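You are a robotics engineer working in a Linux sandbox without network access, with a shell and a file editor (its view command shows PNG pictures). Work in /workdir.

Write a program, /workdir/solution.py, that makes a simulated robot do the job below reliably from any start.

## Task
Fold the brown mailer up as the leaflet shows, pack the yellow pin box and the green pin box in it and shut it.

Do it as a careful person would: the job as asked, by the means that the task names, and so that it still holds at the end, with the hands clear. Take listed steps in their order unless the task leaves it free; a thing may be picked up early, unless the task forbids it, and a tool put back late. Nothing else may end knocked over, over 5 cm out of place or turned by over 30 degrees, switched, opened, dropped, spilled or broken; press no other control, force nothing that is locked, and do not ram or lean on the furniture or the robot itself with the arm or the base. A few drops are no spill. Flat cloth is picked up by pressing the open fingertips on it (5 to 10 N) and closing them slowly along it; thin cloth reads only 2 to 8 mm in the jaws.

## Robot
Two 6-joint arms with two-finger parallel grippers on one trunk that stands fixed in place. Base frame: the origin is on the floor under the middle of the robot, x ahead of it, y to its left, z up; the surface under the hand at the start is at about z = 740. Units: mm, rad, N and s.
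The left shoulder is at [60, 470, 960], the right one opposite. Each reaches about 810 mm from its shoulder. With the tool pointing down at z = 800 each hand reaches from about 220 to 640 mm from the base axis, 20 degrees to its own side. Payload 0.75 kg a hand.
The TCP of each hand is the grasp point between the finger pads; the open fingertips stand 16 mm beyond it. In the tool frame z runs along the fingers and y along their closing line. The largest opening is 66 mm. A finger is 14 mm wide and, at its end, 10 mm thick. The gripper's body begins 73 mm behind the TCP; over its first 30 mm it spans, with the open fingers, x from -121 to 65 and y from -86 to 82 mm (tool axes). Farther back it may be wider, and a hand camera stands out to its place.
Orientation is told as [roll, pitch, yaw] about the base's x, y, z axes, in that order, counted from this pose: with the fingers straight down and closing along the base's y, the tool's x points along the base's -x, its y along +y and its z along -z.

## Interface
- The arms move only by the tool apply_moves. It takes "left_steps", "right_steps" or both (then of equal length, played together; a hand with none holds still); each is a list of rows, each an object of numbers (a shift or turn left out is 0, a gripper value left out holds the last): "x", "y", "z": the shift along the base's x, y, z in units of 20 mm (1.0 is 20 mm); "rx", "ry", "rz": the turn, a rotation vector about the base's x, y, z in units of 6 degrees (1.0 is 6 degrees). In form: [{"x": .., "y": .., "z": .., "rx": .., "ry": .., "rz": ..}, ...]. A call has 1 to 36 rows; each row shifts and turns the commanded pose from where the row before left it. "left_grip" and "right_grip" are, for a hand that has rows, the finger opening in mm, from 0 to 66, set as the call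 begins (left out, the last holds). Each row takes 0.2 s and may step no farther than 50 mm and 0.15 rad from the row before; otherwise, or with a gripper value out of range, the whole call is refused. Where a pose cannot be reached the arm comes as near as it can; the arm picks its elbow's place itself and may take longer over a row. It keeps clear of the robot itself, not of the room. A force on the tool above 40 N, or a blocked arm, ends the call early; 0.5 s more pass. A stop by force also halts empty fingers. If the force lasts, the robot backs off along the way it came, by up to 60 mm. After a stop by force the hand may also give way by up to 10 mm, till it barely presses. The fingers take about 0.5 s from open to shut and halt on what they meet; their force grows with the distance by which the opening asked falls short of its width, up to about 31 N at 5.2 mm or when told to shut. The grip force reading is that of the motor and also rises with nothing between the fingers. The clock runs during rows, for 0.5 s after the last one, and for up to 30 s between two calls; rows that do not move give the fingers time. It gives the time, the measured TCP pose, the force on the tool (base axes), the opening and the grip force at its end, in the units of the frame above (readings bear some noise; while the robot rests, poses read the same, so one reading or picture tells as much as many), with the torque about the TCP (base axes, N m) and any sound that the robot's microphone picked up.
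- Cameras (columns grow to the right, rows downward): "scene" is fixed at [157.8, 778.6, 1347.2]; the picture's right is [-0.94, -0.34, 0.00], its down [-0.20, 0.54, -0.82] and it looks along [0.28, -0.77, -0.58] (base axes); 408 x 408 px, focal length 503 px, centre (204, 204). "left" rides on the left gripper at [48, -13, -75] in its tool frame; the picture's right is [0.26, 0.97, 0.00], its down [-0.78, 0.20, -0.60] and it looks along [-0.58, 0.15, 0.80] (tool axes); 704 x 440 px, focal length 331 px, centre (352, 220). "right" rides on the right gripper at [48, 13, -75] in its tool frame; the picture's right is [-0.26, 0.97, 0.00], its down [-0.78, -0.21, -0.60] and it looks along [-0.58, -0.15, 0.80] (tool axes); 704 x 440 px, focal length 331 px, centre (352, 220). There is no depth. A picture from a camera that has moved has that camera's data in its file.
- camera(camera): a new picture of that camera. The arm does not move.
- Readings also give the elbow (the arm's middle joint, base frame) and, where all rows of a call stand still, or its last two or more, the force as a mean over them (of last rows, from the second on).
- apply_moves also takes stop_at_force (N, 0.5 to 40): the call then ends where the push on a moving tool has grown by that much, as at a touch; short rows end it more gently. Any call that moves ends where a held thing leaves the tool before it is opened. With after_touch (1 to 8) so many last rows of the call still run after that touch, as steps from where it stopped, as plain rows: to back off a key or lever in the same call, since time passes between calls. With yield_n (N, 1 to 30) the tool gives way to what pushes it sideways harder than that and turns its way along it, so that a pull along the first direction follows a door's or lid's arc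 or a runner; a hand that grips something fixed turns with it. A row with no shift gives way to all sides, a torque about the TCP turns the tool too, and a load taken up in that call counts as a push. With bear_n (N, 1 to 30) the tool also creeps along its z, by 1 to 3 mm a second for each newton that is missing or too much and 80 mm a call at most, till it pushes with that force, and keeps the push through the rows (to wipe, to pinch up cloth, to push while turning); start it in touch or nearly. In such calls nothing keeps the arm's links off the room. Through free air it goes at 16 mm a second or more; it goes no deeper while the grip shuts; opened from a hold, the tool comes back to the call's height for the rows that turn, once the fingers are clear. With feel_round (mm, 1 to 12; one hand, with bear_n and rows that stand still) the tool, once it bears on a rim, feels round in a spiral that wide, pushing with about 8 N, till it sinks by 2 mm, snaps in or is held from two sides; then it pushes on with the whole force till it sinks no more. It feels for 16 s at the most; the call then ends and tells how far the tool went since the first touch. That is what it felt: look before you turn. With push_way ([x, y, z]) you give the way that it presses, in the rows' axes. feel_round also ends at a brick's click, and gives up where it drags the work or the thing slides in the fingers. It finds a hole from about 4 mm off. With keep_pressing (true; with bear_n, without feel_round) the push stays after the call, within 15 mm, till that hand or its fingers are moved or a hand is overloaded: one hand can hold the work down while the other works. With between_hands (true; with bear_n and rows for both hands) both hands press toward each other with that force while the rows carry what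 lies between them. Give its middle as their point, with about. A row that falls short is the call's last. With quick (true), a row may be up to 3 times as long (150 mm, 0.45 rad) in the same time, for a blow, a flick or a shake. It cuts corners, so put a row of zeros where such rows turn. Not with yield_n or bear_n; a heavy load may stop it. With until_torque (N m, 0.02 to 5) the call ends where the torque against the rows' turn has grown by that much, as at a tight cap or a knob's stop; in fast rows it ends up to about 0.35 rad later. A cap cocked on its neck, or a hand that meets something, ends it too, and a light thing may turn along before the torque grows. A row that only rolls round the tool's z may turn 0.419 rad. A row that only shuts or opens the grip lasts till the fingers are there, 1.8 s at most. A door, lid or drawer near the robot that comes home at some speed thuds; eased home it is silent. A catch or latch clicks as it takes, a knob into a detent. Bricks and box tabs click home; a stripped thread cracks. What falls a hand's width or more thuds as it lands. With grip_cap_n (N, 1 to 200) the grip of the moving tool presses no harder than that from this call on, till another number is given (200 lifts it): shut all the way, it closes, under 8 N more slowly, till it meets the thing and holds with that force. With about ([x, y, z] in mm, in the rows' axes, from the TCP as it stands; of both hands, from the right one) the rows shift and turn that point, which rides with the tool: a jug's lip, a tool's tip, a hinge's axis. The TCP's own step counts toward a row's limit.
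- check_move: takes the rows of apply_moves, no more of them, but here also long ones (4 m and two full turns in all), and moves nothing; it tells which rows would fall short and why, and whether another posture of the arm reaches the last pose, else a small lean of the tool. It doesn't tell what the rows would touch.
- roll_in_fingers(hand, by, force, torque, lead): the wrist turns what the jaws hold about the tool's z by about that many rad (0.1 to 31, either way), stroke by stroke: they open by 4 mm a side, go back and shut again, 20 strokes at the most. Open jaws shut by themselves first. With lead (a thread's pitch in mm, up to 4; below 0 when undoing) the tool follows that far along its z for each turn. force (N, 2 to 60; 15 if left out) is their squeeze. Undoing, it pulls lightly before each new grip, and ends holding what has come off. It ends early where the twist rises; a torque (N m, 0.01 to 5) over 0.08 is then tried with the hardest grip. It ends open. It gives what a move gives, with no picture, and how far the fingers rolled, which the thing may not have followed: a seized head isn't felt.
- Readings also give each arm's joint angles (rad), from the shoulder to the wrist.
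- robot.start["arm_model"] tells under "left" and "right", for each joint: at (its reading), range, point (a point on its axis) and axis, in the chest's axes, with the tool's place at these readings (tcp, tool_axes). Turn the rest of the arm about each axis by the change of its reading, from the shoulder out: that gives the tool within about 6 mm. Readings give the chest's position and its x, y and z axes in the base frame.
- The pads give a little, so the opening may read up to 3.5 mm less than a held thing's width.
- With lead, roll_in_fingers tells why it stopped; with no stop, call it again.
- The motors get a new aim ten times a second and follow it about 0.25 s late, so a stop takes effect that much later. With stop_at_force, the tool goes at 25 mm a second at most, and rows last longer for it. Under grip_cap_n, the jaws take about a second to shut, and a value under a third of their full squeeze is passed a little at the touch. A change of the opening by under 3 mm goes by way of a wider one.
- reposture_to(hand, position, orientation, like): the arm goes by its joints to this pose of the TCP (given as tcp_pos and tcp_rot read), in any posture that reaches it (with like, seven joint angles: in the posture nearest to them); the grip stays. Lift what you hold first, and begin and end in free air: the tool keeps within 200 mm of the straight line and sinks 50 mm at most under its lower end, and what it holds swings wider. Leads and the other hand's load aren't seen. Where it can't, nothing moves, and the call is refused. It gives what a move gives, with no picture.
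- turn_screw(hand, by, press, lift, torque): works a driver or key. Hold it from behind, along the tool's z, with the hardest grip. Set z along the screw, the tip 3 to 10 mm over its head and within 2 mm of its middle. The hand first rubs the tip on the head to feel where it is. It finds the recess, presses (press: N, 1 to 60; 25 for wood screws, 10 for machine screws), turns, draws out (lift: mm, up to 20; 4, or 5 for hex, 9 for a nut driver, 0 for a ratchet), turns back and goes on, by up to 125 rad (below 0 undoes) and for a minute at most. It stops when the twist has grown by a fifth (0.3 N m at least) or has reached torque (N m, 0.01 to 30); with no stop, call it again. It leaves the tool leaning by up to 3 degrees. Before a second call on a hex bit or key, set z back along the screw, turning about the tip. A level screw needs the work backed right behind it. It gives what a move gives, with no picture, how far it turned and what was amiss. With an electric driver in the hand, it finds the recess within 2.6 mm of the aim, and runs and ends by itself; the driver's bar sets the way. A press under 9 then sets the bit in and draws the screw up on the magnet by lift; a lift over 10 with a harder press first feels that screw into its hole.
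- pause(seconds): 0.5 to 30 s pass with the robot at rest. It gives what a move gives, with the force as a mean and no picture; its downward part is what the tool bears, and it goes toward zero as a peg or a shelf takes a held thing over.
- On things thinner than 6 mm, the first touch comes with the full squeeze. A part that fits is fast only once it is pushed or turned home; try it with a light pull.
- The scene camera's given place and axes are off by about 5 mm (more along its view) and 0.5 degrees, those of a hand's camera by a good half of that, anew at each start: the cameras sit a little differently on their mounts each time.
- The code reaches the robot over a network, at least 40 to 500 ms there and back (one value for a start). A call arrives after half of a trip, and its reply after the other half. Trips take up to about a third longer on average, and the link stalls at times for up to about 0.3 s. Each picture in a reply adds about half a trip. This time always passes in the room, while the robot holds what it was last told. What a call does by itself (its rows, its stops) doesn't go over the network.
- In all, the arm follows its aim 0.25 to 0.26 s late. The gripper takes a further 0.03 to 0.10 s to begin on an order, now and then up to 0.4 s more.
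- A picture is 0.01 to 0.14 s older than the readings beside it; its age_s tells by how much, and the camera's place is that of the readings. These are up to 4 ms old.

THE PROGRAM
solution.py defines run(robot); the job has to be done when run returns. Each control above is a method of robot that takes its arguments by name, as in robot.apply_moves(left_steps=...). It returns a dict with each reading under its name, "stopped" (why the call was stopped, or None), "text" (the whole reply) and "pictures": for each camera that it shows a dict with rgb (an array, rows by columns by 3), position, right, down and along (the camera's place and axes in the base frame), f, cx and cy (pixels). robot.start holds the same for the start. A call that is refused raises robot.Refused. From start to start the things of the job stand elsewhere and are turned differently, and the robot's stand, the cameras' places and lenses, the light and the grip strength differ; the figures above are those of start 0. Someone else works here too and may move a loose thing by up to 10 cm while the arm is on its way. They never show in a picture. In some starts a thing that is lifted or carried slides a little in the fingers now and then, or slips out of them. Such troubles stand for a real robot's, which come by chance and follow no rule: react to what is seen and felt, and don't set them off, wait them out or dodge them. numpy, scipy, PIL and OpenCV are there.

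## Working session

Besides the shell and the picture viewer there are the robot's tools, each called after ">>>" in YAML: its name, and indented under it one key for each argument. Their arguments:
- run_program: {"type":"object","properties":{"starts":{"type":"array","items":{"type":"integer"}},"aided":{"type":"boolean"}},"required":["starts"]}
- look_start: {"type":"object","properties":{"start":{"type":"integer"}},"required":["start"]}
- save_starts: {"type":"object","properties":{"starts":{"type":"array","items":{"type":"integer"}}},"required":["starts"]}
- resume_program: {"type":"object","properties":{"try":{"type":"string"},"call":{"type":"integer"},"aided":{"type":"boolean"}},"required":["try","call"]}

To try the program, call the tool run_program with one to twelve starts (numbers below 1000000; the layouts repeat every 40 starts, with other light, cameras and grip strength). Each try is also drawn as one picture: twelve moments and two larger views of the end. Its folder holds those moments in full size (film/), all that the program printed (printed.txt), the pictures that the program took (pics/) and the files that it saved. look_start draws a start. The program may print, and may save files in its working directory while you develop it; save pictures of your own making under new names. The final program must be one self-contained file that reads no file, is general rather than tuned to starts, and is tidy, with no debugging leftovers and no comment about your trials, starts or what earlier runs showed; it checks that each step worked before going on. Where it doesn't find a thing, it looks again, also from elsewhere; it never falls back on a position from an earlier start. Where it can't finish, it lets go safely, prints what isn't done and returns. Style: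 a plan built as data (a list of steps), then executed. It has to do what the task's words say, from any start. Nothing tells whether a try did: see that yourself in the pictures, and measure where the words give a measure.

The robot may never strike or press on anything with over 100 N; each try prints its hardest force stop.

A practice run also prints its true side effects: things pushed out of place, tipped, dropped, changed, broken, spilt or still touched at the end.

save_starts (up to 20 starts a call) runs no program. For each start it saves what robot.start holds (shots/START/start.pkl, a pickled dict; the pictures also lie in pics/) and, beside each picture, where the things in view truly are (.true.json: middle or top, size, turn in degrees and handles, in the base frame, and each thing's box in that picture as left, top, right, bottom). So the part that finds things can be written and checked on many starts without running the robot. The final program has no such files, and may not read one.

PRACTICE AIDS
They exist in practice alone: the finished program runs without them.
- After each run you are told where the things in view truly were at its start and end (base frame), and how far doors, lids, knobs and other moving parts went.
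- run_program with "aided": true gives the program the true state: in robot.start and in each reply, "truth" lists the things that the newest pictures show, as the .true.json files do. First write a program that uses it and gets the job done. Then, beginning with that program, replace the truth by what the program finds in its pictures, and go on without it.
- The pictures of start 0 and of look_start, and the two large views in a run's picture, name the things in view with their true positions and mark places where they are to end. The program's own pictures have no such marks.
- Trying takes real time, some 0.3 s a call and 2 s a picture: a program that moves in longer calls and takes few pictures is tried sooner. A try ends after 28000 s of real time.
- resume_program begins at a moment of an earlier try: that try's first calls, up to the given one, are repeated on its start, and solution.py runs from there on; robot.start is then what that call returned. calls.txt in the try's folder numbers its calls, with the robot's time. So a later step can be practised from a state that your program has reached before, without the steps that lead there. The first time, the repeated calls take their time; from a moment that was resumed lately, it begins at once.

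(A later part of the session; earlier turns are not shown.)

```bash
cd /workdir && ls && ls src exp dev && wc -l src/*.py exp/common.py && cat exp/common.py
```

```text
dev
exp
pics
runs
shots
solution.py
src
start0
dev:
V.pkl
base.py
build.py
cal1.pkl
cal1.py
cal2.py
cal3.py
cal4.py
dry.py
fing.py
fing2.py
fing3.py
flap.py
fr.py
fr2.py
geo.py
grip_view.py
harness.py
kin.py
last.sh
layout.py
m.png
m0.png
m12.png
m24.png
m36.png
mont.py
mont2.py
ortho.png
plot.py
pre.py
reach.py
rect.py
s.png
s2.png
shape.py
sheet.py
shelf.py
stiff.py
t_cal.py
vis0.py

exp:
common.py
e1.py
e10.py
e11.py
e12.py
e13.py
e14.py
e2.py
e3.py
e4.py
e5.py
e6.py
e7.py
e8.py
e9.py

src:
a_kin.py
b_hands.py
c_vision.py
d_mailer.py
  228 src/a_kin.py
   89 src/b_hands.py
  208 src/c_vision.py
   52 src/d_mailer.py
  312 exp/common.py
  889 total
DRY = 'dry' in __import__('os').getcwd()
def tool(pos, lean=0, toward=0, spin=0):
    """fingers lean by `lean` degrees from straight down, pointing to heading `toward`; spin about vertical first"""
    return frame(turn(np.radians(lean) * vec(sind(toward), -cosd(toward), 0)) @ rot_z(spin) @ DOWN, pos)

class Job:
    pass

def survey(job):
    H = job.hands; B = job.box
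    sightings = []; views = {h: [] for h in HANDS}
    for aim, z, yaw, pit, rol in (((60, 60), 150, 0, 10, 0), ((40, 60), 130, -60, 0, -25), ((60, 40), 140, -85, 15, -5), ((30, 60), 110, -25, -15, -10)):
        ways = {}
        for h in HANDS:
            g = SIDE[h]
            R = rot_x(rol * g) @ rot_z(yaw * g) @ rot_y(pit) @ DOWN
            d = R @ vec(-.3, 0, .95)
            p = apply(B, [aim[0], aim[1] * g, 0]) - d * z / -d[2]
            p[0] = max(p[0], 290)
            p[1] = g * max(g * p[1], g * B[1, 3] + 175)
            ways[h] = frame(R, p)
        H.move(ways, step=40)
        show(job)
        for h in HANDS:
            v = H.look(h); views[h].append(v)
            C, info, n, seen = fit_blank(v, inverse(B) @ v.pose, (40, 30, 20, 12, 8, 5, 4, 4))
            log(h, n, seen)
            if n > 60 and n > .6 * seen: sightings.append((v, C, info))
    F = {h: (views[h][0],) + fit_fingers(views[h]) for h in HANDS}
    job.box = calibrate(H.arms, B, sightings, F)
    log("box", gap(B, job.box), [np.degrees(a.offset) for a in H.arms.values()])


def begin(robot):
    if RESUME:
        job = restore(robot, Job)
    else:
        job = Job(); job.hands = Hands(Spy(robot)); job.box = true_blank(job.hands.robot.truth)
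        B = true_box(job.hands.robot); survey(job); job.shift = job.box @ inverse(B)
        checkpoint("cal", job)
    global JOB
    JOB = job; job.angles = {k: job.hands.robot.truth["brown mailer " + k]["now"] for k in CREASES if "brown mailer " + k in job.hands.robot.truth}
    return job, job.hands

def run(robot):
    try:
        main(robot)
    except Trouble as e:
        import traceback
        log("TROUBLE", e); print("TROUBLE", e, [x.line[:80] for x in traceback.extract_tb(e.__traceback__)][1])

def true_box(spy):
    T = spy.truth; m = T["brown mailer"]
    yaws = [m["yaw"] + 90]
    for n, off in (("front wall", -90), ("back wall", 90), ("left outer wall", 0), ("right outer wall", 180)):
        if "brown mailer " + n in spy.fresh:
            a = T["brown mailer " + n]["axis"]; yaws.append(np.degrees(np.arctan2(a[1], a[0])) + off)
    return frame(rot_z(np.mean((np.array(yaws) + 90) % 180 - 90)), [m["centre"][0], m["centre"][1], 740])

def retruth(job):
    if "brown mailer" not in job.hands.robot.fresh: job.hands.look("scene")
    if not DRY:
        job.box = job.shift @ true_box(job.hands.robot)
        job.angles = {k: job.hands.robot.truth["brown mailer " + k]["now"] for k in CREASES if "brown mailer " + k in job.hands.robot.truth}

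def press(job, h, x, y, w=0, lean=40, force=18, z=70):
    """h holds the base down at (x, y), leaning out to its side"""
    H = job.hands; g = SIDE[h]
    P = lambda z: job.box @ tool((x, y, 3 + 7 * sind(lean) + z), lean, -90 * g, -90 * g)
    H.move({h: P(z)}, grips={h: w}); H.move({h: P(6)}); H.move({h: P(0)}, step=3, push={h: (0, 0, -force)})

def up(job, h, z=50):
    job.hands.move({h: frame(pos=(0, 0, z)) @ job.hands.arms[h].pose})

def pry(job, h, edge, inward, length, top=48, spin=0, half=9.5, force=11, lean=2):
    H = job.hands; inward = vec(*inward, 0); edge = vec(*edge, 0)
    toward = np.degrees(np.arctan2(-inward[1], -inward[0]))
    P = lambda d, z: job.box @ tool(edge + inward * (d - half) + UP * z, lean, toward, spin)
    def where():
        p = apply(inverse(job.box), H.arms[h].pose[:3, 3]); return (p - edge) @ inward + half, p[2]
    F = job.box[:3, :3] @ inward * force
    H.move({h: P(-8, 40)}, grips={h: 0}); H.move({h: P(-6, 4)}, step=12)
    H.move({h: P(-5, -1.5)}, step=2, push={h: -3 * UP})
    H.move({h: P(1, where()[1] - .5)}, step=2, push={h: F * .8 - 4 * UP}); d0, z0 = where()
    d, floor = where(); show(job, "edge d%.1f %.1f floor %.1f %.1f" % (d0, d, z0, floor), [h])
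    arc = lambda a: P(d + length * (1 - cosd(a)) + min(a, 6) / 6, floor + length * sind(a))
    H.move({h: [arc(a) for a in (2, 4, 7, 11, 16)]}, step=6, push={h: F}); show(job, "pry", [h])
    H.move({h: [arc(a) for a in np.linspace(22, top, 5)]}, step=6, push={h: F}, touching=[h]); show(job, "pry", [h])
    d, z = where()
    H.move({h: [P(d - 14, z), P(d - 16, z + 15)]}, step=10); show(job, "pried", [h])

def now(job, name):
    return job.hands.robot.truth["brown mailer " + name]["now"] if not DRY else 20

def wait(job, h, x=-10, y=215, z=90):
    return job.box @ tool((x, SIDE[h] * y, z), 20, -90 * SIDE[h], 0)

def slide(job, target, x=-15, y=140, force=12):
    H = job.hands
    both = lambda B, z: {h: B @ tool((x, SIDE[h] * y, 7.5 + z), 30, -90 * SIDE[h], 0) for h in HANDS}
    H.move({h: [both(job.box, 60)[h], both(job.box, 8)[h]] for h in HANDS}, grips={h: 0 for h in HANDS})
    H.move(both(job.box, 0), step=3, push={h: (0, 0, -force) for h in HANDS}); show(job, "on")
    g = gap(job.box, target); n = int(np.linalg.norm(g[3:]) / .15) + 1
    P = {h: force * (.5 * unit(both(target, 0)[h][:3, 3] - both(job.box, 0)[h][:3, 3]) - UP) for h in HANDS}
    angles, job.angles = job.angles, {}
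    H.move({h: [both(moved(job.box, g * k / n), 0)[h] for k in range(1, n + 1)] for h in HANDS}, step=10, push=P); job.angles = angles
    job.box = target; show(job, "slid")
    H.move({h: [both(target, 15)[h], wait(job, h)] for h in HANDS}, step=20)
    retruth(job); log("slid", gap(target, job.box)[:2], heading(job.box) - heading(target))

def place(job, x, y, hd=0):
    return frame(rot_z(hd), (x, y, job.box[2, 3]))

def fold_back(job):
    H = job.hands
    if not hasattr(job, "w"):
        press(job, "left", 160, 50, 40)
        pry(job, "right", (166, -128), (0, 1), 46)
        up(job, "left"); retruth(job)
        press(job, "left", -40, 84, 50, 52, 22); retruth(job); job.w = 1; checkpoint("wing", job)
    def wing(wall, lid, phi, r=30, up=0):
        return job.box @ panel_pose("right lid wing", {"back wall": wall, "lid": lid, "right lid wing": phi}) @ tool((168, -82 - r, 1.5 + up), 90, 90)
    low = lambda y, z, lean=40: job.box @ tool((168, y, z), lean, 90) @ frame(pos=(0, 22, 0))
    H.move({"right": low(-150, 40)}, grips={"right": 44}); H.move({"right": low(-140, 10)}); H.look("right")
    H.move({"right": low(-138, 5)}, step=3, push={"right": -2 * UP}); show(job, "low", ["right"])
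    H.move({"right": [low(-124, 5.5), low(-118, 15, 44), low(-104, 20, 46)]}, step=4, touching=HANDS); show(job)
    H.move({"right": wing(0, 0, 44, 28, 0)}, step=8, grips={"right": 0}, touching=HANDS); show(job)
    for part in (((10, 0, 40), (25, 0, 32), (45, 0, 20), (70, 0, 0)), ((90, 0, -15),), ((110, 0, -25),)):
        H.move({"right": [wing(*s) for s in part]}, step=8, touching=HANDS); show(job, "wall%d" % part[-1][0])
    H.robot.pause(seconds=5); H.look("left"); show(job)
    H.move({"right": [wing(90, 0, -15), wing(64, 0, -5)]}, step=8, touching=HANDS); show(job)
    H.grip({"right": 30})
    H.move({"right": wing(64, 0, -5, 70)}); H.look("scene"); show(job)
    retruth(job)

PAD = np.array([[x, y, 0] for x in (-7, 7) for y in (-9.5, 9.5)])
def touch(name, angles, spot, R, off=0, side=-1):
    T = panel_pose(name, angles); n = -side * T[:3, 2]; c = PAD @ R.T; k = (c @ n).argmax()
    return frame(R, apply(T, (*spot, 1.5 + side * (1.5 + off))) - c[k])

def rot(lean, toward, spin): return tool((0, 0, 0), lean, toward, spin)[:3, :3]

def fold_back2(job, top=155):
    H = job.hands
    def behind(a, off=0, y=-76):
        lean, toward = np.interp(a, (64, 110, 155), (61, 58, 50)), np.interp(a, (64, 110, 155), (121, 121, 112))
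        r = np.interp(a, (50, 120, 155), (50, 45, 45))
        return job.box @ touch("back wall", {"back wall": a}, (51.5 + r, y), rot(lean, toward, toward), off)
    a0 = now(job, "back wall") if not DRY else 62
    H.move({"right": behind(a0, 14, -160)}, grips={"right": 0}); H.move({"right": behind(a0, 8)}, step=10)
    F = lambda a, k=1: k * .058 * a * job.box[:3, :3] @ vec(-sind(a), 0, cosd(a))
    for part in ((a0, 95), (110, 125), (140, top)):
        H.move({"right": [behind(a) for a in part]}, step=6, push={"right": F(part[-1])}); show(job, "a%d" % part[-1])
    H.robot.pause(seconds=7); H.look("left"); show(job, "", [])
    H.move({"right": [behind(a) for a in (130, 110, 90)] + [behind(80, 8), behind(80, 20, -160)]}, step=10, touching=HANDS); H.look("left"); show(job)
    retruth(job)

def fold_front(job, top=155, y=35):
    H = job.hands
    press(job, "left", 17, 84, 28, 52, 22, z=40); retruth(job); show(job)
    pry(job, "right", (-106.3, y), (1, 0), 54.8, half=7, top=46); retruth(job)
    a0 = now(job, "front wall")
    def before(a, r, off=0):
        return job.box @ touch("front wall", {"front wall": a}, (-51.5 - r, y), rot(np.interp(a, (40, 155), (16, 33)), 0, 0), off)
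    e = vec(-51.5 - 54.8 * cosd(a0), y, 54.8 * sind(a0))
    low = lambda dx, z: job.box @ tool((e[0] - 7 - (e[2] - 4) * .29 + dx, y, z), 16, 0, 0)
    H.move({"right": [low(-10, 60)]}); H.move({"right": low(-6, 5)}, step=12); show(job, "low", ["right"])
    F = lambda a, k=1: k * .058 * a * job.box[:3, :3] @ vec(sind(a), 0, cosd(a))
    H.move({"right": [low(2, 5), low(9, 16), before(55, 42)]}, step=5, push={"right": F(50)}); show(job, "scoop")
    for part in ((75, 95), (110, 125), (140, top)):
        H.move({"right": [before(a, 43) for a in part]}, step=6, push={"right": F(part[-1])}); show(job, "a%d" % part[-1])
    H.robot.pause(seconds=7); H.look("left"); show(job, "", [])
    H.move({"right": [before(a, 43) for a in (130, 110, 90)] + [before(80, 43, 5), before(80, 90, 5)]}, step=10, touching=HANDS); H.look("left"); show(job)
    retruth(job)

def leave(job, h):
    p = apply(inverse(job.box), job.hands.arms[h].pose[:3, 3]); T = job.hands.arms[h].pose
    job.hands.move({h: [frame(pos=(0, 0, 8)) @ T, frame(pos=job.box[:3, :3] @ vec(0, SIDE[h] * 175 - p[1], 60)) @ T]}, step=15)

def insist(job, h, pose, push, tol=2, most=28, tries=4):
    H = job.hands; arm = H.arms[h]; push = np.array(push, float)
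    for _ in range(tries):
        error = pose[:3, 3] - arm.pose[:3, 3]
        if np.linalg.norm(error) < tol: break
        jac = arm.forward(arm.q)[1][:3]
        push = push + np.linalg.solve(jac @ (jac / arm.STIFFNESS).T, error) * .8
        push *= min(1, most / np.linalg.norm(push))
        H.move({h: pose}, step=3, push={h: push}); show(job, "insist " + fmt(job.box[:3, :3].T @ push), [h])
    return push

def watch(job, cam, times=(1, 2, 4, 8)):
    for t in times:
        job.hands.robot.pause(seconds=t); job.hands.look(cam); show(job, "t%.0f" % job.hands.robot.last["time"], [])

def front_pose(job, a, y, s0=11, off=0):
    lam = np.interp(a, (25, 70, 145), (4, 14, 26))
    u, n, f = vec(-cosd(a), 0, sind(a)), vec(sind(a), 0, cosd(a)), vec(sind(lam), 0, -cosd(lam))
    edge = vec(-51.5, y, 1.5) + 54.8 * u - 1.5 * n
    corner = edge + s0 * (f if a + lam < 90 else -u)
    return job.box @ tool(corner - (9.5 + off) * vec(cosd(lam), 0, sind(lam)), lam, 0, np.interp(a, (60, 130), (-88, -66)))

def fold_front2(job, y=50, hold=7):
    H = job.hands; R = job.box[:3, :3]
    a0 = now(job, "front wall") if not DRY else 26
    job.angles = {k: v for k, v in job.angles.items() if k != "front wall"}
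    F = lambda a, rad: R @ (.058 * a * vec(sind(a), 0, cosd(a)) + rad * vec(cosd(a), 0, -sind(a)))
    H.move({"right": frame(pos=(0, 0, 35)) @ front_pose(job, a0, y, off=10)}); H.move({"right": front_pose(job, a0, y, off=7)}, step=10); show(job, "by", ["right"])
    for part, rad in (((a0,), 5), ((a0 + 10, 50, 65), 4), ((80, 95), 3), ((110, 124), 3), ((135, 148), 3)):
        H.move({"right": [front_pose(job, a, y) for a in part]}, step=6, push={"right": F(part[-1], rad)}); show(job, "a%d" % part[-1])
    insist(job, "right", front_pose(job, 152, y), F(148, 3), most=24, tries=3)
    watch(job, "left", hold)
    H.move({"right": [front_pose(job, a, y) for a in (130, 110, 90)] + [front_pose(job, 80, y, off=6), frame(pos=(0, 0, 30)) @ front_pose(job, 80, y, off=6)]}, step=10, touching=HANDS); H.look("left"); show(job)
    retruth(job)

def pry_front(job, y=-18, force=8):
    H = job.hands; h = "right"; R = job.box[:3, :3]
    job.angles = {k: v for k, v in job.angles.items() if k != "front wall"}
    P = lambda x, z, lean=0: job.box @ tool((x - 9.5, y, z + 9.5 * sind(lean)), lean, 0, -90)
    where = lambda: apply(inverse(job.box), H.arms[h].pose[:3, 3])[[0, 2]] + [9.5, 0]
    F = R @ vec(force, 0, 0)
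    H.move({h: P(-114, 30)}, grips={h: 0}); H.move({h: P(-113, 4)}, step=12)
    H.move({h: P(-112, -1.5)}, step=2, push={h: -3 * UP})
    H.move({h: P(-106, where()[1] - .5)}, step=2, push={h: F * .7 - 3 * UP}); x, z = where(); show(job, "edge", [h])
    H.move({h: [P(x + .5, z + k) for k in (2, 4, 6, 8, 10)]}, step=3, push={h: F}); show(job, "lift", [h])
    H.move({h: [P(x - 5, z + 9)]}, step=3); show(job, "off", [h])
    H.move({h: P(x - 5, z - .5, 5)}, step=3, push={h: -2 * UP}); show(job, "down", [h])
    H.move({h: P(x + 1.5, where()[1] - 9.5 * sind(5) - .3, 5)}, step=3, push={h: F * .7 - UP}); show(job, "edge", [h])
    arc = lambda a: P(x + 54.8 * (1 - cosd(a)), z + 54.8 * sind(a) - np.interp(a, (6, 30), (6, 8)), np.interp(a, (6, 45), (5, 12)))
    for part in ((9, 13, 18), (24, 30), (38, 46, 54)):
        H.move({h: [arc(a) for a in part]}, step=5, push={h: F * .8}); show(job, "a%d" % part[-1], [h])
    H.move({h: [arc(45), frame(pos=R @ vec(-12, 0, 0)) @ arc(32), frame(pos=R @ vec(-12, 0, 35)) @ arc(32)]}, step=10); show(job, "pried", [h])

def side_wait(job, h, x=-30, y=215, z=90):
    return job.box @ tool((x, SIDE[h] * y, z), 30, -90 * SIDE[h], -90 * SIDE[h])

def wall_x(a, z): return 51.5 + z * cosd(a) / sind(a)

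def hold_front(job, h):
    H = job.hands; g = SIDE[h]
    P = lambda x, z: job.box @ tool((x, g * (48 + (z - 38) * .4), z), 35, -90 * g, -90 * g)
    x = -wall_x(now(job, "front wall") if not DRY else 90, 50)
    H.move({h: P(x, 85)}, grips={h: 34}); H.move({h: P(x, 62)}, step=12); H.move({h: P(-51.5, 38)}, step=8, settle=1.5)
    H.grip({h: 0}); H.look(h); show(job, "hold")

def unhold(job, h):
    H = job.hands; g = SIDE[h]
    H.grip({h: 24}); H.move({h: [job.box @ tool((-51.5, g * 70, 90), 35, -90 * g, -90 * g), side_wait(job, h)]})

def ear_pose(job, h, e, x, y, dz=0):
    g = SIDE[h]; lean, z = (64, 30) if e > 0 else (30, 28)
    return job.box @ frame(pos=(e * 51.5, 0, 0)) @ frame(rot_y(2 * e)) @ tool((e * x, g * y, z + dz), lean, -90 * g, -90 * g)

def hold_back(job, h):
    H = job.hands; x0 = wall_x(now(job, "back wall") if not DRY else 85, 30) - 51.5
    P = lambda *a: ear_pose(job, h, 1, *a)
    H.move({h: P(x0 + 6, 175, 25)}, grips={h: 44}); H.move({h: [P(x0 + 6, 140), P(x0 + 2, 100), P(0, 73)]}, step=12, settle=1.5)
    H.grip({h: 0}); H.look(h); show(job, "hold")

def ear(job, h, e):
    H = job.hands; w = 44
    job.angles = {k: v for k, v in job.angles.items() if not k.startswith(h) or "ear" not in k}
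    P = lambda xa, y, dz=0: ear_pose(job, h, e, xa + w / 2, y, dz)     # xa: inner face of the finger that goes inside
    H.move({h: [P(38, 175, 25)]}, grips={h: w})
    H.move({h: [P(38, 118)]}, step=15)
    H.move({h: [P(0, 116), P(-18, 108), P(-25, 92)]}, step=8); show(job, "ear", [h])
    H.move({h: [P(-22, 73)]}, step=8); show(job, "ear", [h])
    H.grip({h: 0}); show(job, "pinch", [h])

def off_ear(job, h, e):
    H = job.hands
    H.grip({h: 44})
    H.move({h: [ear_pose(job, h, e, 0, 100, 5), ear_pose(job, h, e, 0, 170, 35)]}, step=15); H.look(h); show(job, "eared", [h])

def side_wall(job, h):
    H = job.hands; g = SIDE[h]; o = OTHER[h]
    job.angles = {k: v for k, v in job.angles.items() if not k.startswith(h) or "wall" not in k}
    P = lambda y, z, lean, spin=180, x=-22: job.box @ tool((x, g * y, z), lean, -90 * g, -spin * g)
    held = H.arms[o].goal_pose
    tilt = job.box @ frame(pos=(0, -g * 93, 0)) @ frame(rot_x(g * 7)) @ frame(pos=(0, g * 93, 2)) @ inverse(job.box)
    H.move({h: P(240, 50, 48, 90)}, grips={h: 0})
    H.move({o: tilt @ held, h: P(230, 11, 48, 90)}, step=8); H.look(h); show(job, "tilt")
    H.move({h: [P(200, 12, 48, 90), P(198, 26, 48, 90), P(183, 46, 45, 90)]}, step=8); show(job, "scoop")
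    H.move({o: held}, step=4); show(job, "flat")
    H.move({h: [P(155, 70, 25, 125), P(122, 85, 12, 170)]}, step=10); show(job, "S2", [h])
    H.move({h: [P(122, 85, 12), P(100, 78, 12)]}, step=8, grips={h: 56}); show(job, "S3", [h])
    H.move({h: [P(91, 58, 12), P(88, 42, 5)]}, step=6); H.look(h); show(job, "S4", [h])
    H.move({h: [P(83, 28, 0), P(82, 14, -6)]}, step=5, grips={h: 36}); show(job, "S5", [h])
    H.move({h: P(87, 14, -6)}, grips={h: 0}, touching=[h]); H.grip({h: 0}); show(job, "S6", [h])
    H.move({h: P(89.7, 14, 0)}, step=3, touching=[h]); show(job, "up", [h])
    H.grip({h: 26}); H.move({h: P(88, 72, 0)}, step=15); show(job, "side", [h])
    H.move({h: P(86, 66, 0)}, grips={h: 0}, step=4); H.move({h: P(86, 58, 0)}, step=3, push={h: -14 * UP}); H.look(h); show(job, "seat", [h]); log(H.reply["text"][-250:])
    H.move({h: P(88, 75, 0)}, step=10)
    H.move({h: side_wait(job, h)}); H.look(o); show(job, "side", [h])

def top_up(job, h):
    H = job.hands; g = SIDE[h]; angles, job.angles = job.angles, {}
    P = lambda x, y: job.box @ tool((x, g * y, 113), 55, -90 * g, -90 * g)
    H.move({h: [P(40, 190), P(105, 160), P(100, 108)]}, grips={h: 0}); H.move({h: [P(70, 108), P(50, 106)]}, step=10); show(job, "topup", [h])
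    H.move({h: [P(62, 108), P(75, 112)]}, step=4); H.move({h: [P(78, 165), P(20, 190)]}); H.look(h); show(job, "topped", [h]); job.angles = angles

def roll_in(job, h):
    H = job.hands; g = SIDE[h]
    job.angles = {k: v for k, v in job.angles.items() if not k.startswith(h) or "wall" not in k}
    P = lambda y, z, lean, spin=180, x=-22: job.box @ tool((x, g * y, z), lean, -90 * g, -spin * g)
    H.move({h: [P(215, 110, 10, 135), P(195, 72, 8)]}, grips={h: 56}); H.look(OTHER[h]); show(job, "by", [h])
    H.move({h: [P(150, 80, 10), P(122, 82, 12), P(100, 76, 12)]}, step=8); show(job, "S3", [h])
    H.move({h: [P(91, 58, 12), P(88, 42, 5)]}, step=6); show(job, "S4", [h])
    H.move({h: P(89.7, 27, 0)}, step=5, grips={h: 38}); show(job, "S5", [h])
    H.grip({h: 20}); show(job, "S6", [h])
    H.grip({h: 0}); H.look(h); show(job, "S7", [h]); log([l for l in H.reply["text"].split("\n") if "lick" in l or "ound" in l])
    H.grip({h: 26}); H.look(h); show(job, "open", [h]); H.move({h: P(89.7, 75, 0)}, step=15); H.look(h); show(job, "side", [h])
    H.move({h: side_wait(job, h, z=120)})
```

```bash
cd /workdir && cat src/a_kin.py src/b_hands.py
```

```text
import re

import cv2
import numpy as np
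from scipy import ndimage
from scipy.spatial.transform import Rotation

HANDS = ("left", "right")
SIDE = {"left": 1, "right": -1}
OTHER = {"left": "right", "right": "left"}
DOWN = np.diag([-1.0, 1.0, -1.0])   # tool axes with the fingers straight down
TIP = np.array([0.0, 0.0, 15.0])    # middle between the fingertips' ends, in the tool frame
JOINTS = [0, 1, 3, 4, 5, 6]         # the readings list a seventh joint that never moves
UP = np.array([0.0, 0.0, 1.0])


class Trouble(Exception):
    """A step cannot be carried out, or did not work."""


# ------------------------------------------------------------------ geometry

def vec(*values):
    return np.array(values, float)


def unit(v):
    return np.asarray(v, float) / np.linalg.norm(v)


def skew(a):
    return np.array([[0, -a[2], a[1]], [a[2], 0, -a[0]], [-a[1], a[0], 0]], float)


def turn(rotvec):
    return cv2.Rodrigues(np.asarray(rotvec, float))[0]


def rotvec(rot):
    return Rotation.from_matrix(rot).as_rotvec()


def rot_x(deg):
    return turn([np.radians(deg), 0, 0])


def rot_y(deg):
    return turn([0, np.radians(deg), 0])


def rot_z(deg):
    return turn([0, 0, np.radians(deg)])


def orthonormal(m):
    u, _, v = np.linalg.svd(m)
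    return u @ v


def frame(rot=None, pos=(0, 0, 0)):
    """A 4 x 4 pose."""
    t = np.eye(4)
    if rot is not None:
        t[:3, :3] = rot
    t[:3, 3] = pos
    return t


def inverse(t):
    return frame(t[:3, :3].T, -t[:3, :3].T @ t[:3, 3])


def apply(t, points):
    return np.asarray(points, float) @ t[:3, :3].T + t[:3, 3]


def gap(a, b):
    """The shift and the rotation vector that lead from pose a to pose b."""
    return np.r_[b[:3, 3] - a[:3, 3], rotvec(b[:3, :3] @ a[:3, :3].T)]


def moved(t, step):
    return frame(turn(step[3:]) @ t[:3, :3], t[:3, 3] + step[:3])


def heading(t):
    return np.degrees(np.arctan2(t[1, 0], t[0, 0]))


def cosd(deg):
    return np.cos(np.radians(deg))


def sind(deg):
    return np.sin(np.radians(deg))


# ------------------------------------------------------------------ one arm

class Arm:
    """Kinematics of one arm, its reading errors, and the commands that cancel its friction and sag.

    All poses are those of the point between the fingertips' ends, with the tool's axes.
    """

    MASSES = ((1, 0.79, 1, 2, 0.7), (2, 0.32, 2, 4, 0.35), (3, 0.41, 2, 4, 0.85), (4, 0.72, 4, 5, 0.9))
    STIFFNESS = np.array([220, 260, 600, 55, 220, 40]) * 1000.0    # N mm per rad
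    LOADED = np.array([0, 0.27, 0.4, 0, 0, 0])      # growth of each joint's friction per N m that it bears
    LOWER = np.array([-3.0, -1.75, 0.2, -3.0, -1.78, -3.0])
    UPPER = np.array([3.0, 1.18, 3.05, 3.0, 2.15, 3.0])

    def __init__(self, start, hand):
        model = start["arm_model"][hand]
        chest = frame(np.array(start["chest axes"]).T, start["chest position"])
        self.hand = hand
        self.home = np.array(model["at"])[JOINTS]
        self.points = apply(chest, np.array(model["point"])[JOINTS])
        self.axes = np.array([unit(chest[:3, :3] @ model["axis"][j]) for j in JOINTS])
        self.tool = chest @ frame(orthonormal(np.array(model["tool_axes"]).T), model["tcp"]) @ frame(pos=TIP)
        self.offset = np.zeros(6)       # true minus read joint angles
        self.mount = np.eye(4)          # correction of the hand camera's pose in the tool frame
        self.read(start)
        self.goal = self.q.copy()       # where the joints were last meant to be
        self.aim = self.forward(self.q)[0]      # the sum of all rows sent so far
        self.slip = np.zeros(6)         # which way each joint's friction is loaded, -1 to 1
        self.push = np.zeros(3)         # the force that the fingertips are to put on what they touch
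        # Servo model, learnt on the way: offset of the aim (6), friction band (6), sag per N m (6).
        self.servo = np.r_[0, 0, 9, np.radians([-0.85 * SIDE[hand], -0.7, 0]),
                           np.radians([0.12, 0.44, 0.24, 0.22, 0.25, 0.15]), np.radians([0, 0.2, 0.07, 0.3, 0.6, 0])]
        self.aim_doubt = np.r_[3, 3, 5, np.radians([0.5, 0.5, 0.3])] ** 2
        self.servo_cov = np.diag(np.r_[self.aim_doubt, np.radians([0.04, 0.09, 0.07, 0.06, 0.06, 0.06]) ** 2,
                                       np.radians([0, 0.05, 0.05, 0.3, 0.3, 0]) ** 2])

    def forward(self, q):
        """Pose, Jacobian and the joints' places for joint angles q."""
        rot, pos = np.eye(3), np.zeros(3)
        points, axes = np.empty((6, 3)), np.empty((6, 3))
        for j in range(6):
            points[j], axes[j] = rot @ self.points[j] + pos, rot @ self.axes[j]
            rot = rot @ turn(self.axes[j] * (q[j] - self.home[j]))
            pos = points[j] - rot @ self.points[j]
        pose = frame(rot, pos) @ self.tool
        return pose, np.vstack([np.cross(axes, pose[:3, 3] - points).T, axes.T]), points

    def solve(self, pose, seed):
        """Joint angles near the seed that give the pose, or None."""
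        q = np.array(seed, float)
        for _ in range(40):
            now, jac, _ = self.forward(q)
            error = gap(now, pose)
            if abs(error[:3]).max() < 0.05 and abs(error[3:]).max() < 3e-4:
                return q
            step = np.linalg.lstsq(jac, error, rcond=None)[0]
            q += step * min(1.0, 0.35 / abs(step).max())
        return None

    def joints_for(self, pose, seed):
        """The readings at which the hand truly has this pose, or None if it is out of reach."""
        q = self.solve(pose, seed + self.offset)
        if q is None or (q - self.offset < self.LOWER).any() or (q - self.offset > self.UPPER).any():
            return None
        return q - self.offset

    def read(self, reply):
        rot = Rotation.from_euler("xyz", reply[self.hand + "_tcp_rot"]).as_matrix() @ DOWN
        self.read_pose = frame(rot, reply[self.hand + "_tcp_pos"]) @ frame(pos=TIP)
        coarse = np.array(reply[self.hand + "_joint angles"])[JOINTS]
        fine = self.solve(self.read_pose, coarse)
        self.q = coarse if fine is None else fine
        self.opening = reply[self.hand + "_grip_width"]

    @property
    def pose(self):
        """Where the hand truly is."""
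        return self.forward(self.q + self.offset)[0]

    @property
    def goal_pose(self):
        return self.forward(self.goal + self.offset)[0]

    def _lead_terms(self, q):
        """How far the aim must lead the joints at q, as a linear map of the servo model."""
        pose, jac, points = self.forward(q)
        load = np.zeros(6)
        for link, mass, a, b, share in self.MASSES:
            arms = points[a] + share * (points[b] - points[a]) - points[:link + 1]
            load[:link + 1] += (np.cross(arms, [0, 0, -0.00981 * mass]) * jac[3:, :link + 1].T).sum(1)
        carried = np.eye(6)
        carried[3:, 3:] = pose[:3, :3] @ self.tool[:3, :3].T
        friction = 1 + self.LOADED * abs(load - self.push @ jac[:3] / 1000)
        return pose, np.c_[-carried, jac * self.slip * friction, -jac * load], jac

    def rows_for(self, path):
        """Rows that take the joints along the path."""
        rows = []
        tcp = frame(pos=-TIP)
        for q in path:
            self.slip = np.clip(self.slip + (q - self.goal) / 0.0006, -1, 1)
            self.goal = q
            pose, terms, jac = self._lead_terms(q)
            aim = moved(pose, terms @ self.servo + jac @ (self.push @ jac[:3] / self.STIFFNESS))
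            step = gap(self.aim @ tcp, aim @ tcp)
            step *= min(1.0, 49 / max(np.linalg.norm(step[:3]), 1e-9), 0.148 / max(np.linalg.norm(step[3:]), 1e-9))
            self.aim = moved(self.aim @ tcp, step) @ frame(pos=TIP)
            rows.append(dict(zip(("x", "y", "z", "rx", "ry", "rz"),
                                 map(float, np.r_[step[:3] / 20, np.degrees(step[3:]) / 6]))))
        return rows

    def learn(self, before):
        """Update the servo model after a move through free air."""
        pose, terms, jac = self._lead_terms(self.q)
        sliding = (self.q - before) * self.slip > 0.002
        self.servo_cov[:6, :6] += np.diag(self.aim_doubt) * 0.01
        noise = np.diag(np.r_[0.8, 0.8, 0.8, 0.003, 0.003, 0.003] ** 2)
        doubt = terms[:, 6:12] * self.servo[6:12] * np.where(sliding, 0.2, 1.2)
        noise += doubt @ doubt.T
        surprise, spread = gap(pose, self.aim) - terms @ self.servo, terms @ self.servo_cov @ terms.T + noise
        spread *= max(1.0, surprise @ np.linalg.solve(spread, surprise) / 12)
        gain = self.servo_cov @ terms.T @ np.linalg.inv(spread)
        self.servo += gain @ surprise
        self.servo_cov -= gain @ terms @ self.servo_cov

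    def lose_aim(self):
        """The controller has set its aim to where the arm stands."""
        self.goal, self.slip, self.aim = self.q.copy(), np.zeros(6), self.forward(self.q)[0]
        self.servo[:6] = 0
        self.servo_cov[:6], self.servo_cov[:, :6] = 0, 0
        self.servo_cov[:6, :6] = np.diag(self.aim_doubt) * 20


# ------------------------------------------------------------------ both hands

class Hands:
    """Moves the two hands along paths of true poses and takes pictures."""

    def __init__(self, robot):
        self.robot = robot
        self.arms = {hand: Arm(robot.start, hand) for hand in HANDS}
        self.reply = robot.start

    def _call(self, **arguments):
        """Send rows and take in the reply. Returns why the call was stopped, if it was."""
        self.reply = self.robot.apply_moves(**arguments)
        short = [key for key in self.reply if "out of reach" in key]
        stopped = self.reply["stopped"] or (short[0] if short else "")
        for hand, arm in self.arms.items():
            arm.read(self.reply)
            if stopped and ("left the tool" not in stopped or hand + "_steps" in arguments):
                arm.lose_aim()
        return stopped

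    def _send(self, paths, free, **options):
        before = {hand: self.arms[hand].q for hand in paths}
        stopped = self._call(**{hand + "_steps": self.arms[hand].rows_for(path) for hand, path in paths.items()},
                             **options)
        if "left the tool" in stopped:      # card sliding between the fingers counts as that
            row = int(re.search(r"row (\d+)", stopped)[1])
            self._send({hand: path[row - 1:] for hand, path in paths.items()}, free, **options)
        elif stopped:
            raise Trouble("a move was stopped: " + stopped)
        else:
            for hand in set(free) & set(paths):
                self.arms[hand].learn(before[hand])

    def trace(self, ways, step, seeds=None):
        """Joint paths, of equal length, along straight pieces through each hand's poses."""
        paths = {hand: [] for hand in ways}
        seeds = dict(seeds or {hand: self.arms[hand].goal for hand in ways})
        last = {hand: self.arms[hand].forward(seeds[hand] + self.arms[hand].offset)[0] for hand in ways}
        for k in range(max(map(len, ways.values()))):
            gaps = {hand: gap(last[hand], way[min(k, len(way) - 1)]) for hand, way in ways.items()}
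            count = max(max(np.linalg.norm(g[:3]) / step, np.linalg.norm(g[3:]) / min(0.11, 0.015 * step))
                        for g in gaps.values())
            count = max(1, int(np.ceil(count - 0.05)))
            for hand, g in gaps.items():
                for share in np.arange(1, count + 1) / count:
                    q = self.arms[hand].joints_for(moved(last[hand], g * share), seeds[hand])
                    if q is None or abs(q - seeds[hand]).max() > 0.7:
                        raise Trouble("the %s hand cannot reach a place that it needs" % hand)
                    paths[hand].append(q)
                    seeds[hand] = q
                last[hand] = moved(last[hand], g)
        return paths

    def play(self, paths, free=(), grips=None, **options):
        options.update({hand + "_grip": float(width) for hand, width in (grips or {}).items()})
        length = len(next(iter(paths.values())))
        calls = -(-length // 36)
        for k in range(calls):
            part = slice(k * length // calls, (k + 1) * length // calls)
            self._send({hand: path[part] for hand, path in paths.items()}, free, **options)

    def move(self, ways, step=25, touching=(), push=None, grips=None, settle=None, **options):
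        """Move each hand through its poses, step mm a row. Hands that are touching something keep their push."""
        ways = {hand: way if isinstance(way, list) else [way] for hand, way in ways.items()}
        push = push or {}
        free = [hand for hand in ways if hand not in touching and hand not in push]
        for hand in ways:
            self.arms[hand].push = np.array(push.get(hand, (0, 0, 0)), float)
            if hand not in touching:
                self.arms[hand].goal = self.arms[hand].q.copy()
        self.play(self.trace(ways, step), free, grips, **options)
        for _ in range(3 if settle else 0):
            off = [hand for hand in free if np.linalg.norm(gap(self.arms[hand].pose, ways[hand][-1])[:3]) > settle]
            if not off:
                break
            self.move({hand: ways[hand][-1] for hand in off}, step=2)

    def grip(self, grips, **options):
        """Set the openings while the hands stand still."""
        for hand, width in grips.items():
            options.update({hand + "_steps": [{"x": 0.0}], hand + "_grip": float(width)})
        if "left the tool" in self._call(**options):
            self._call(**options)

    def look(self, name):
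        return View(self.robot.camera(camera=name)["pictures"][name], self.arms.get(name))
```

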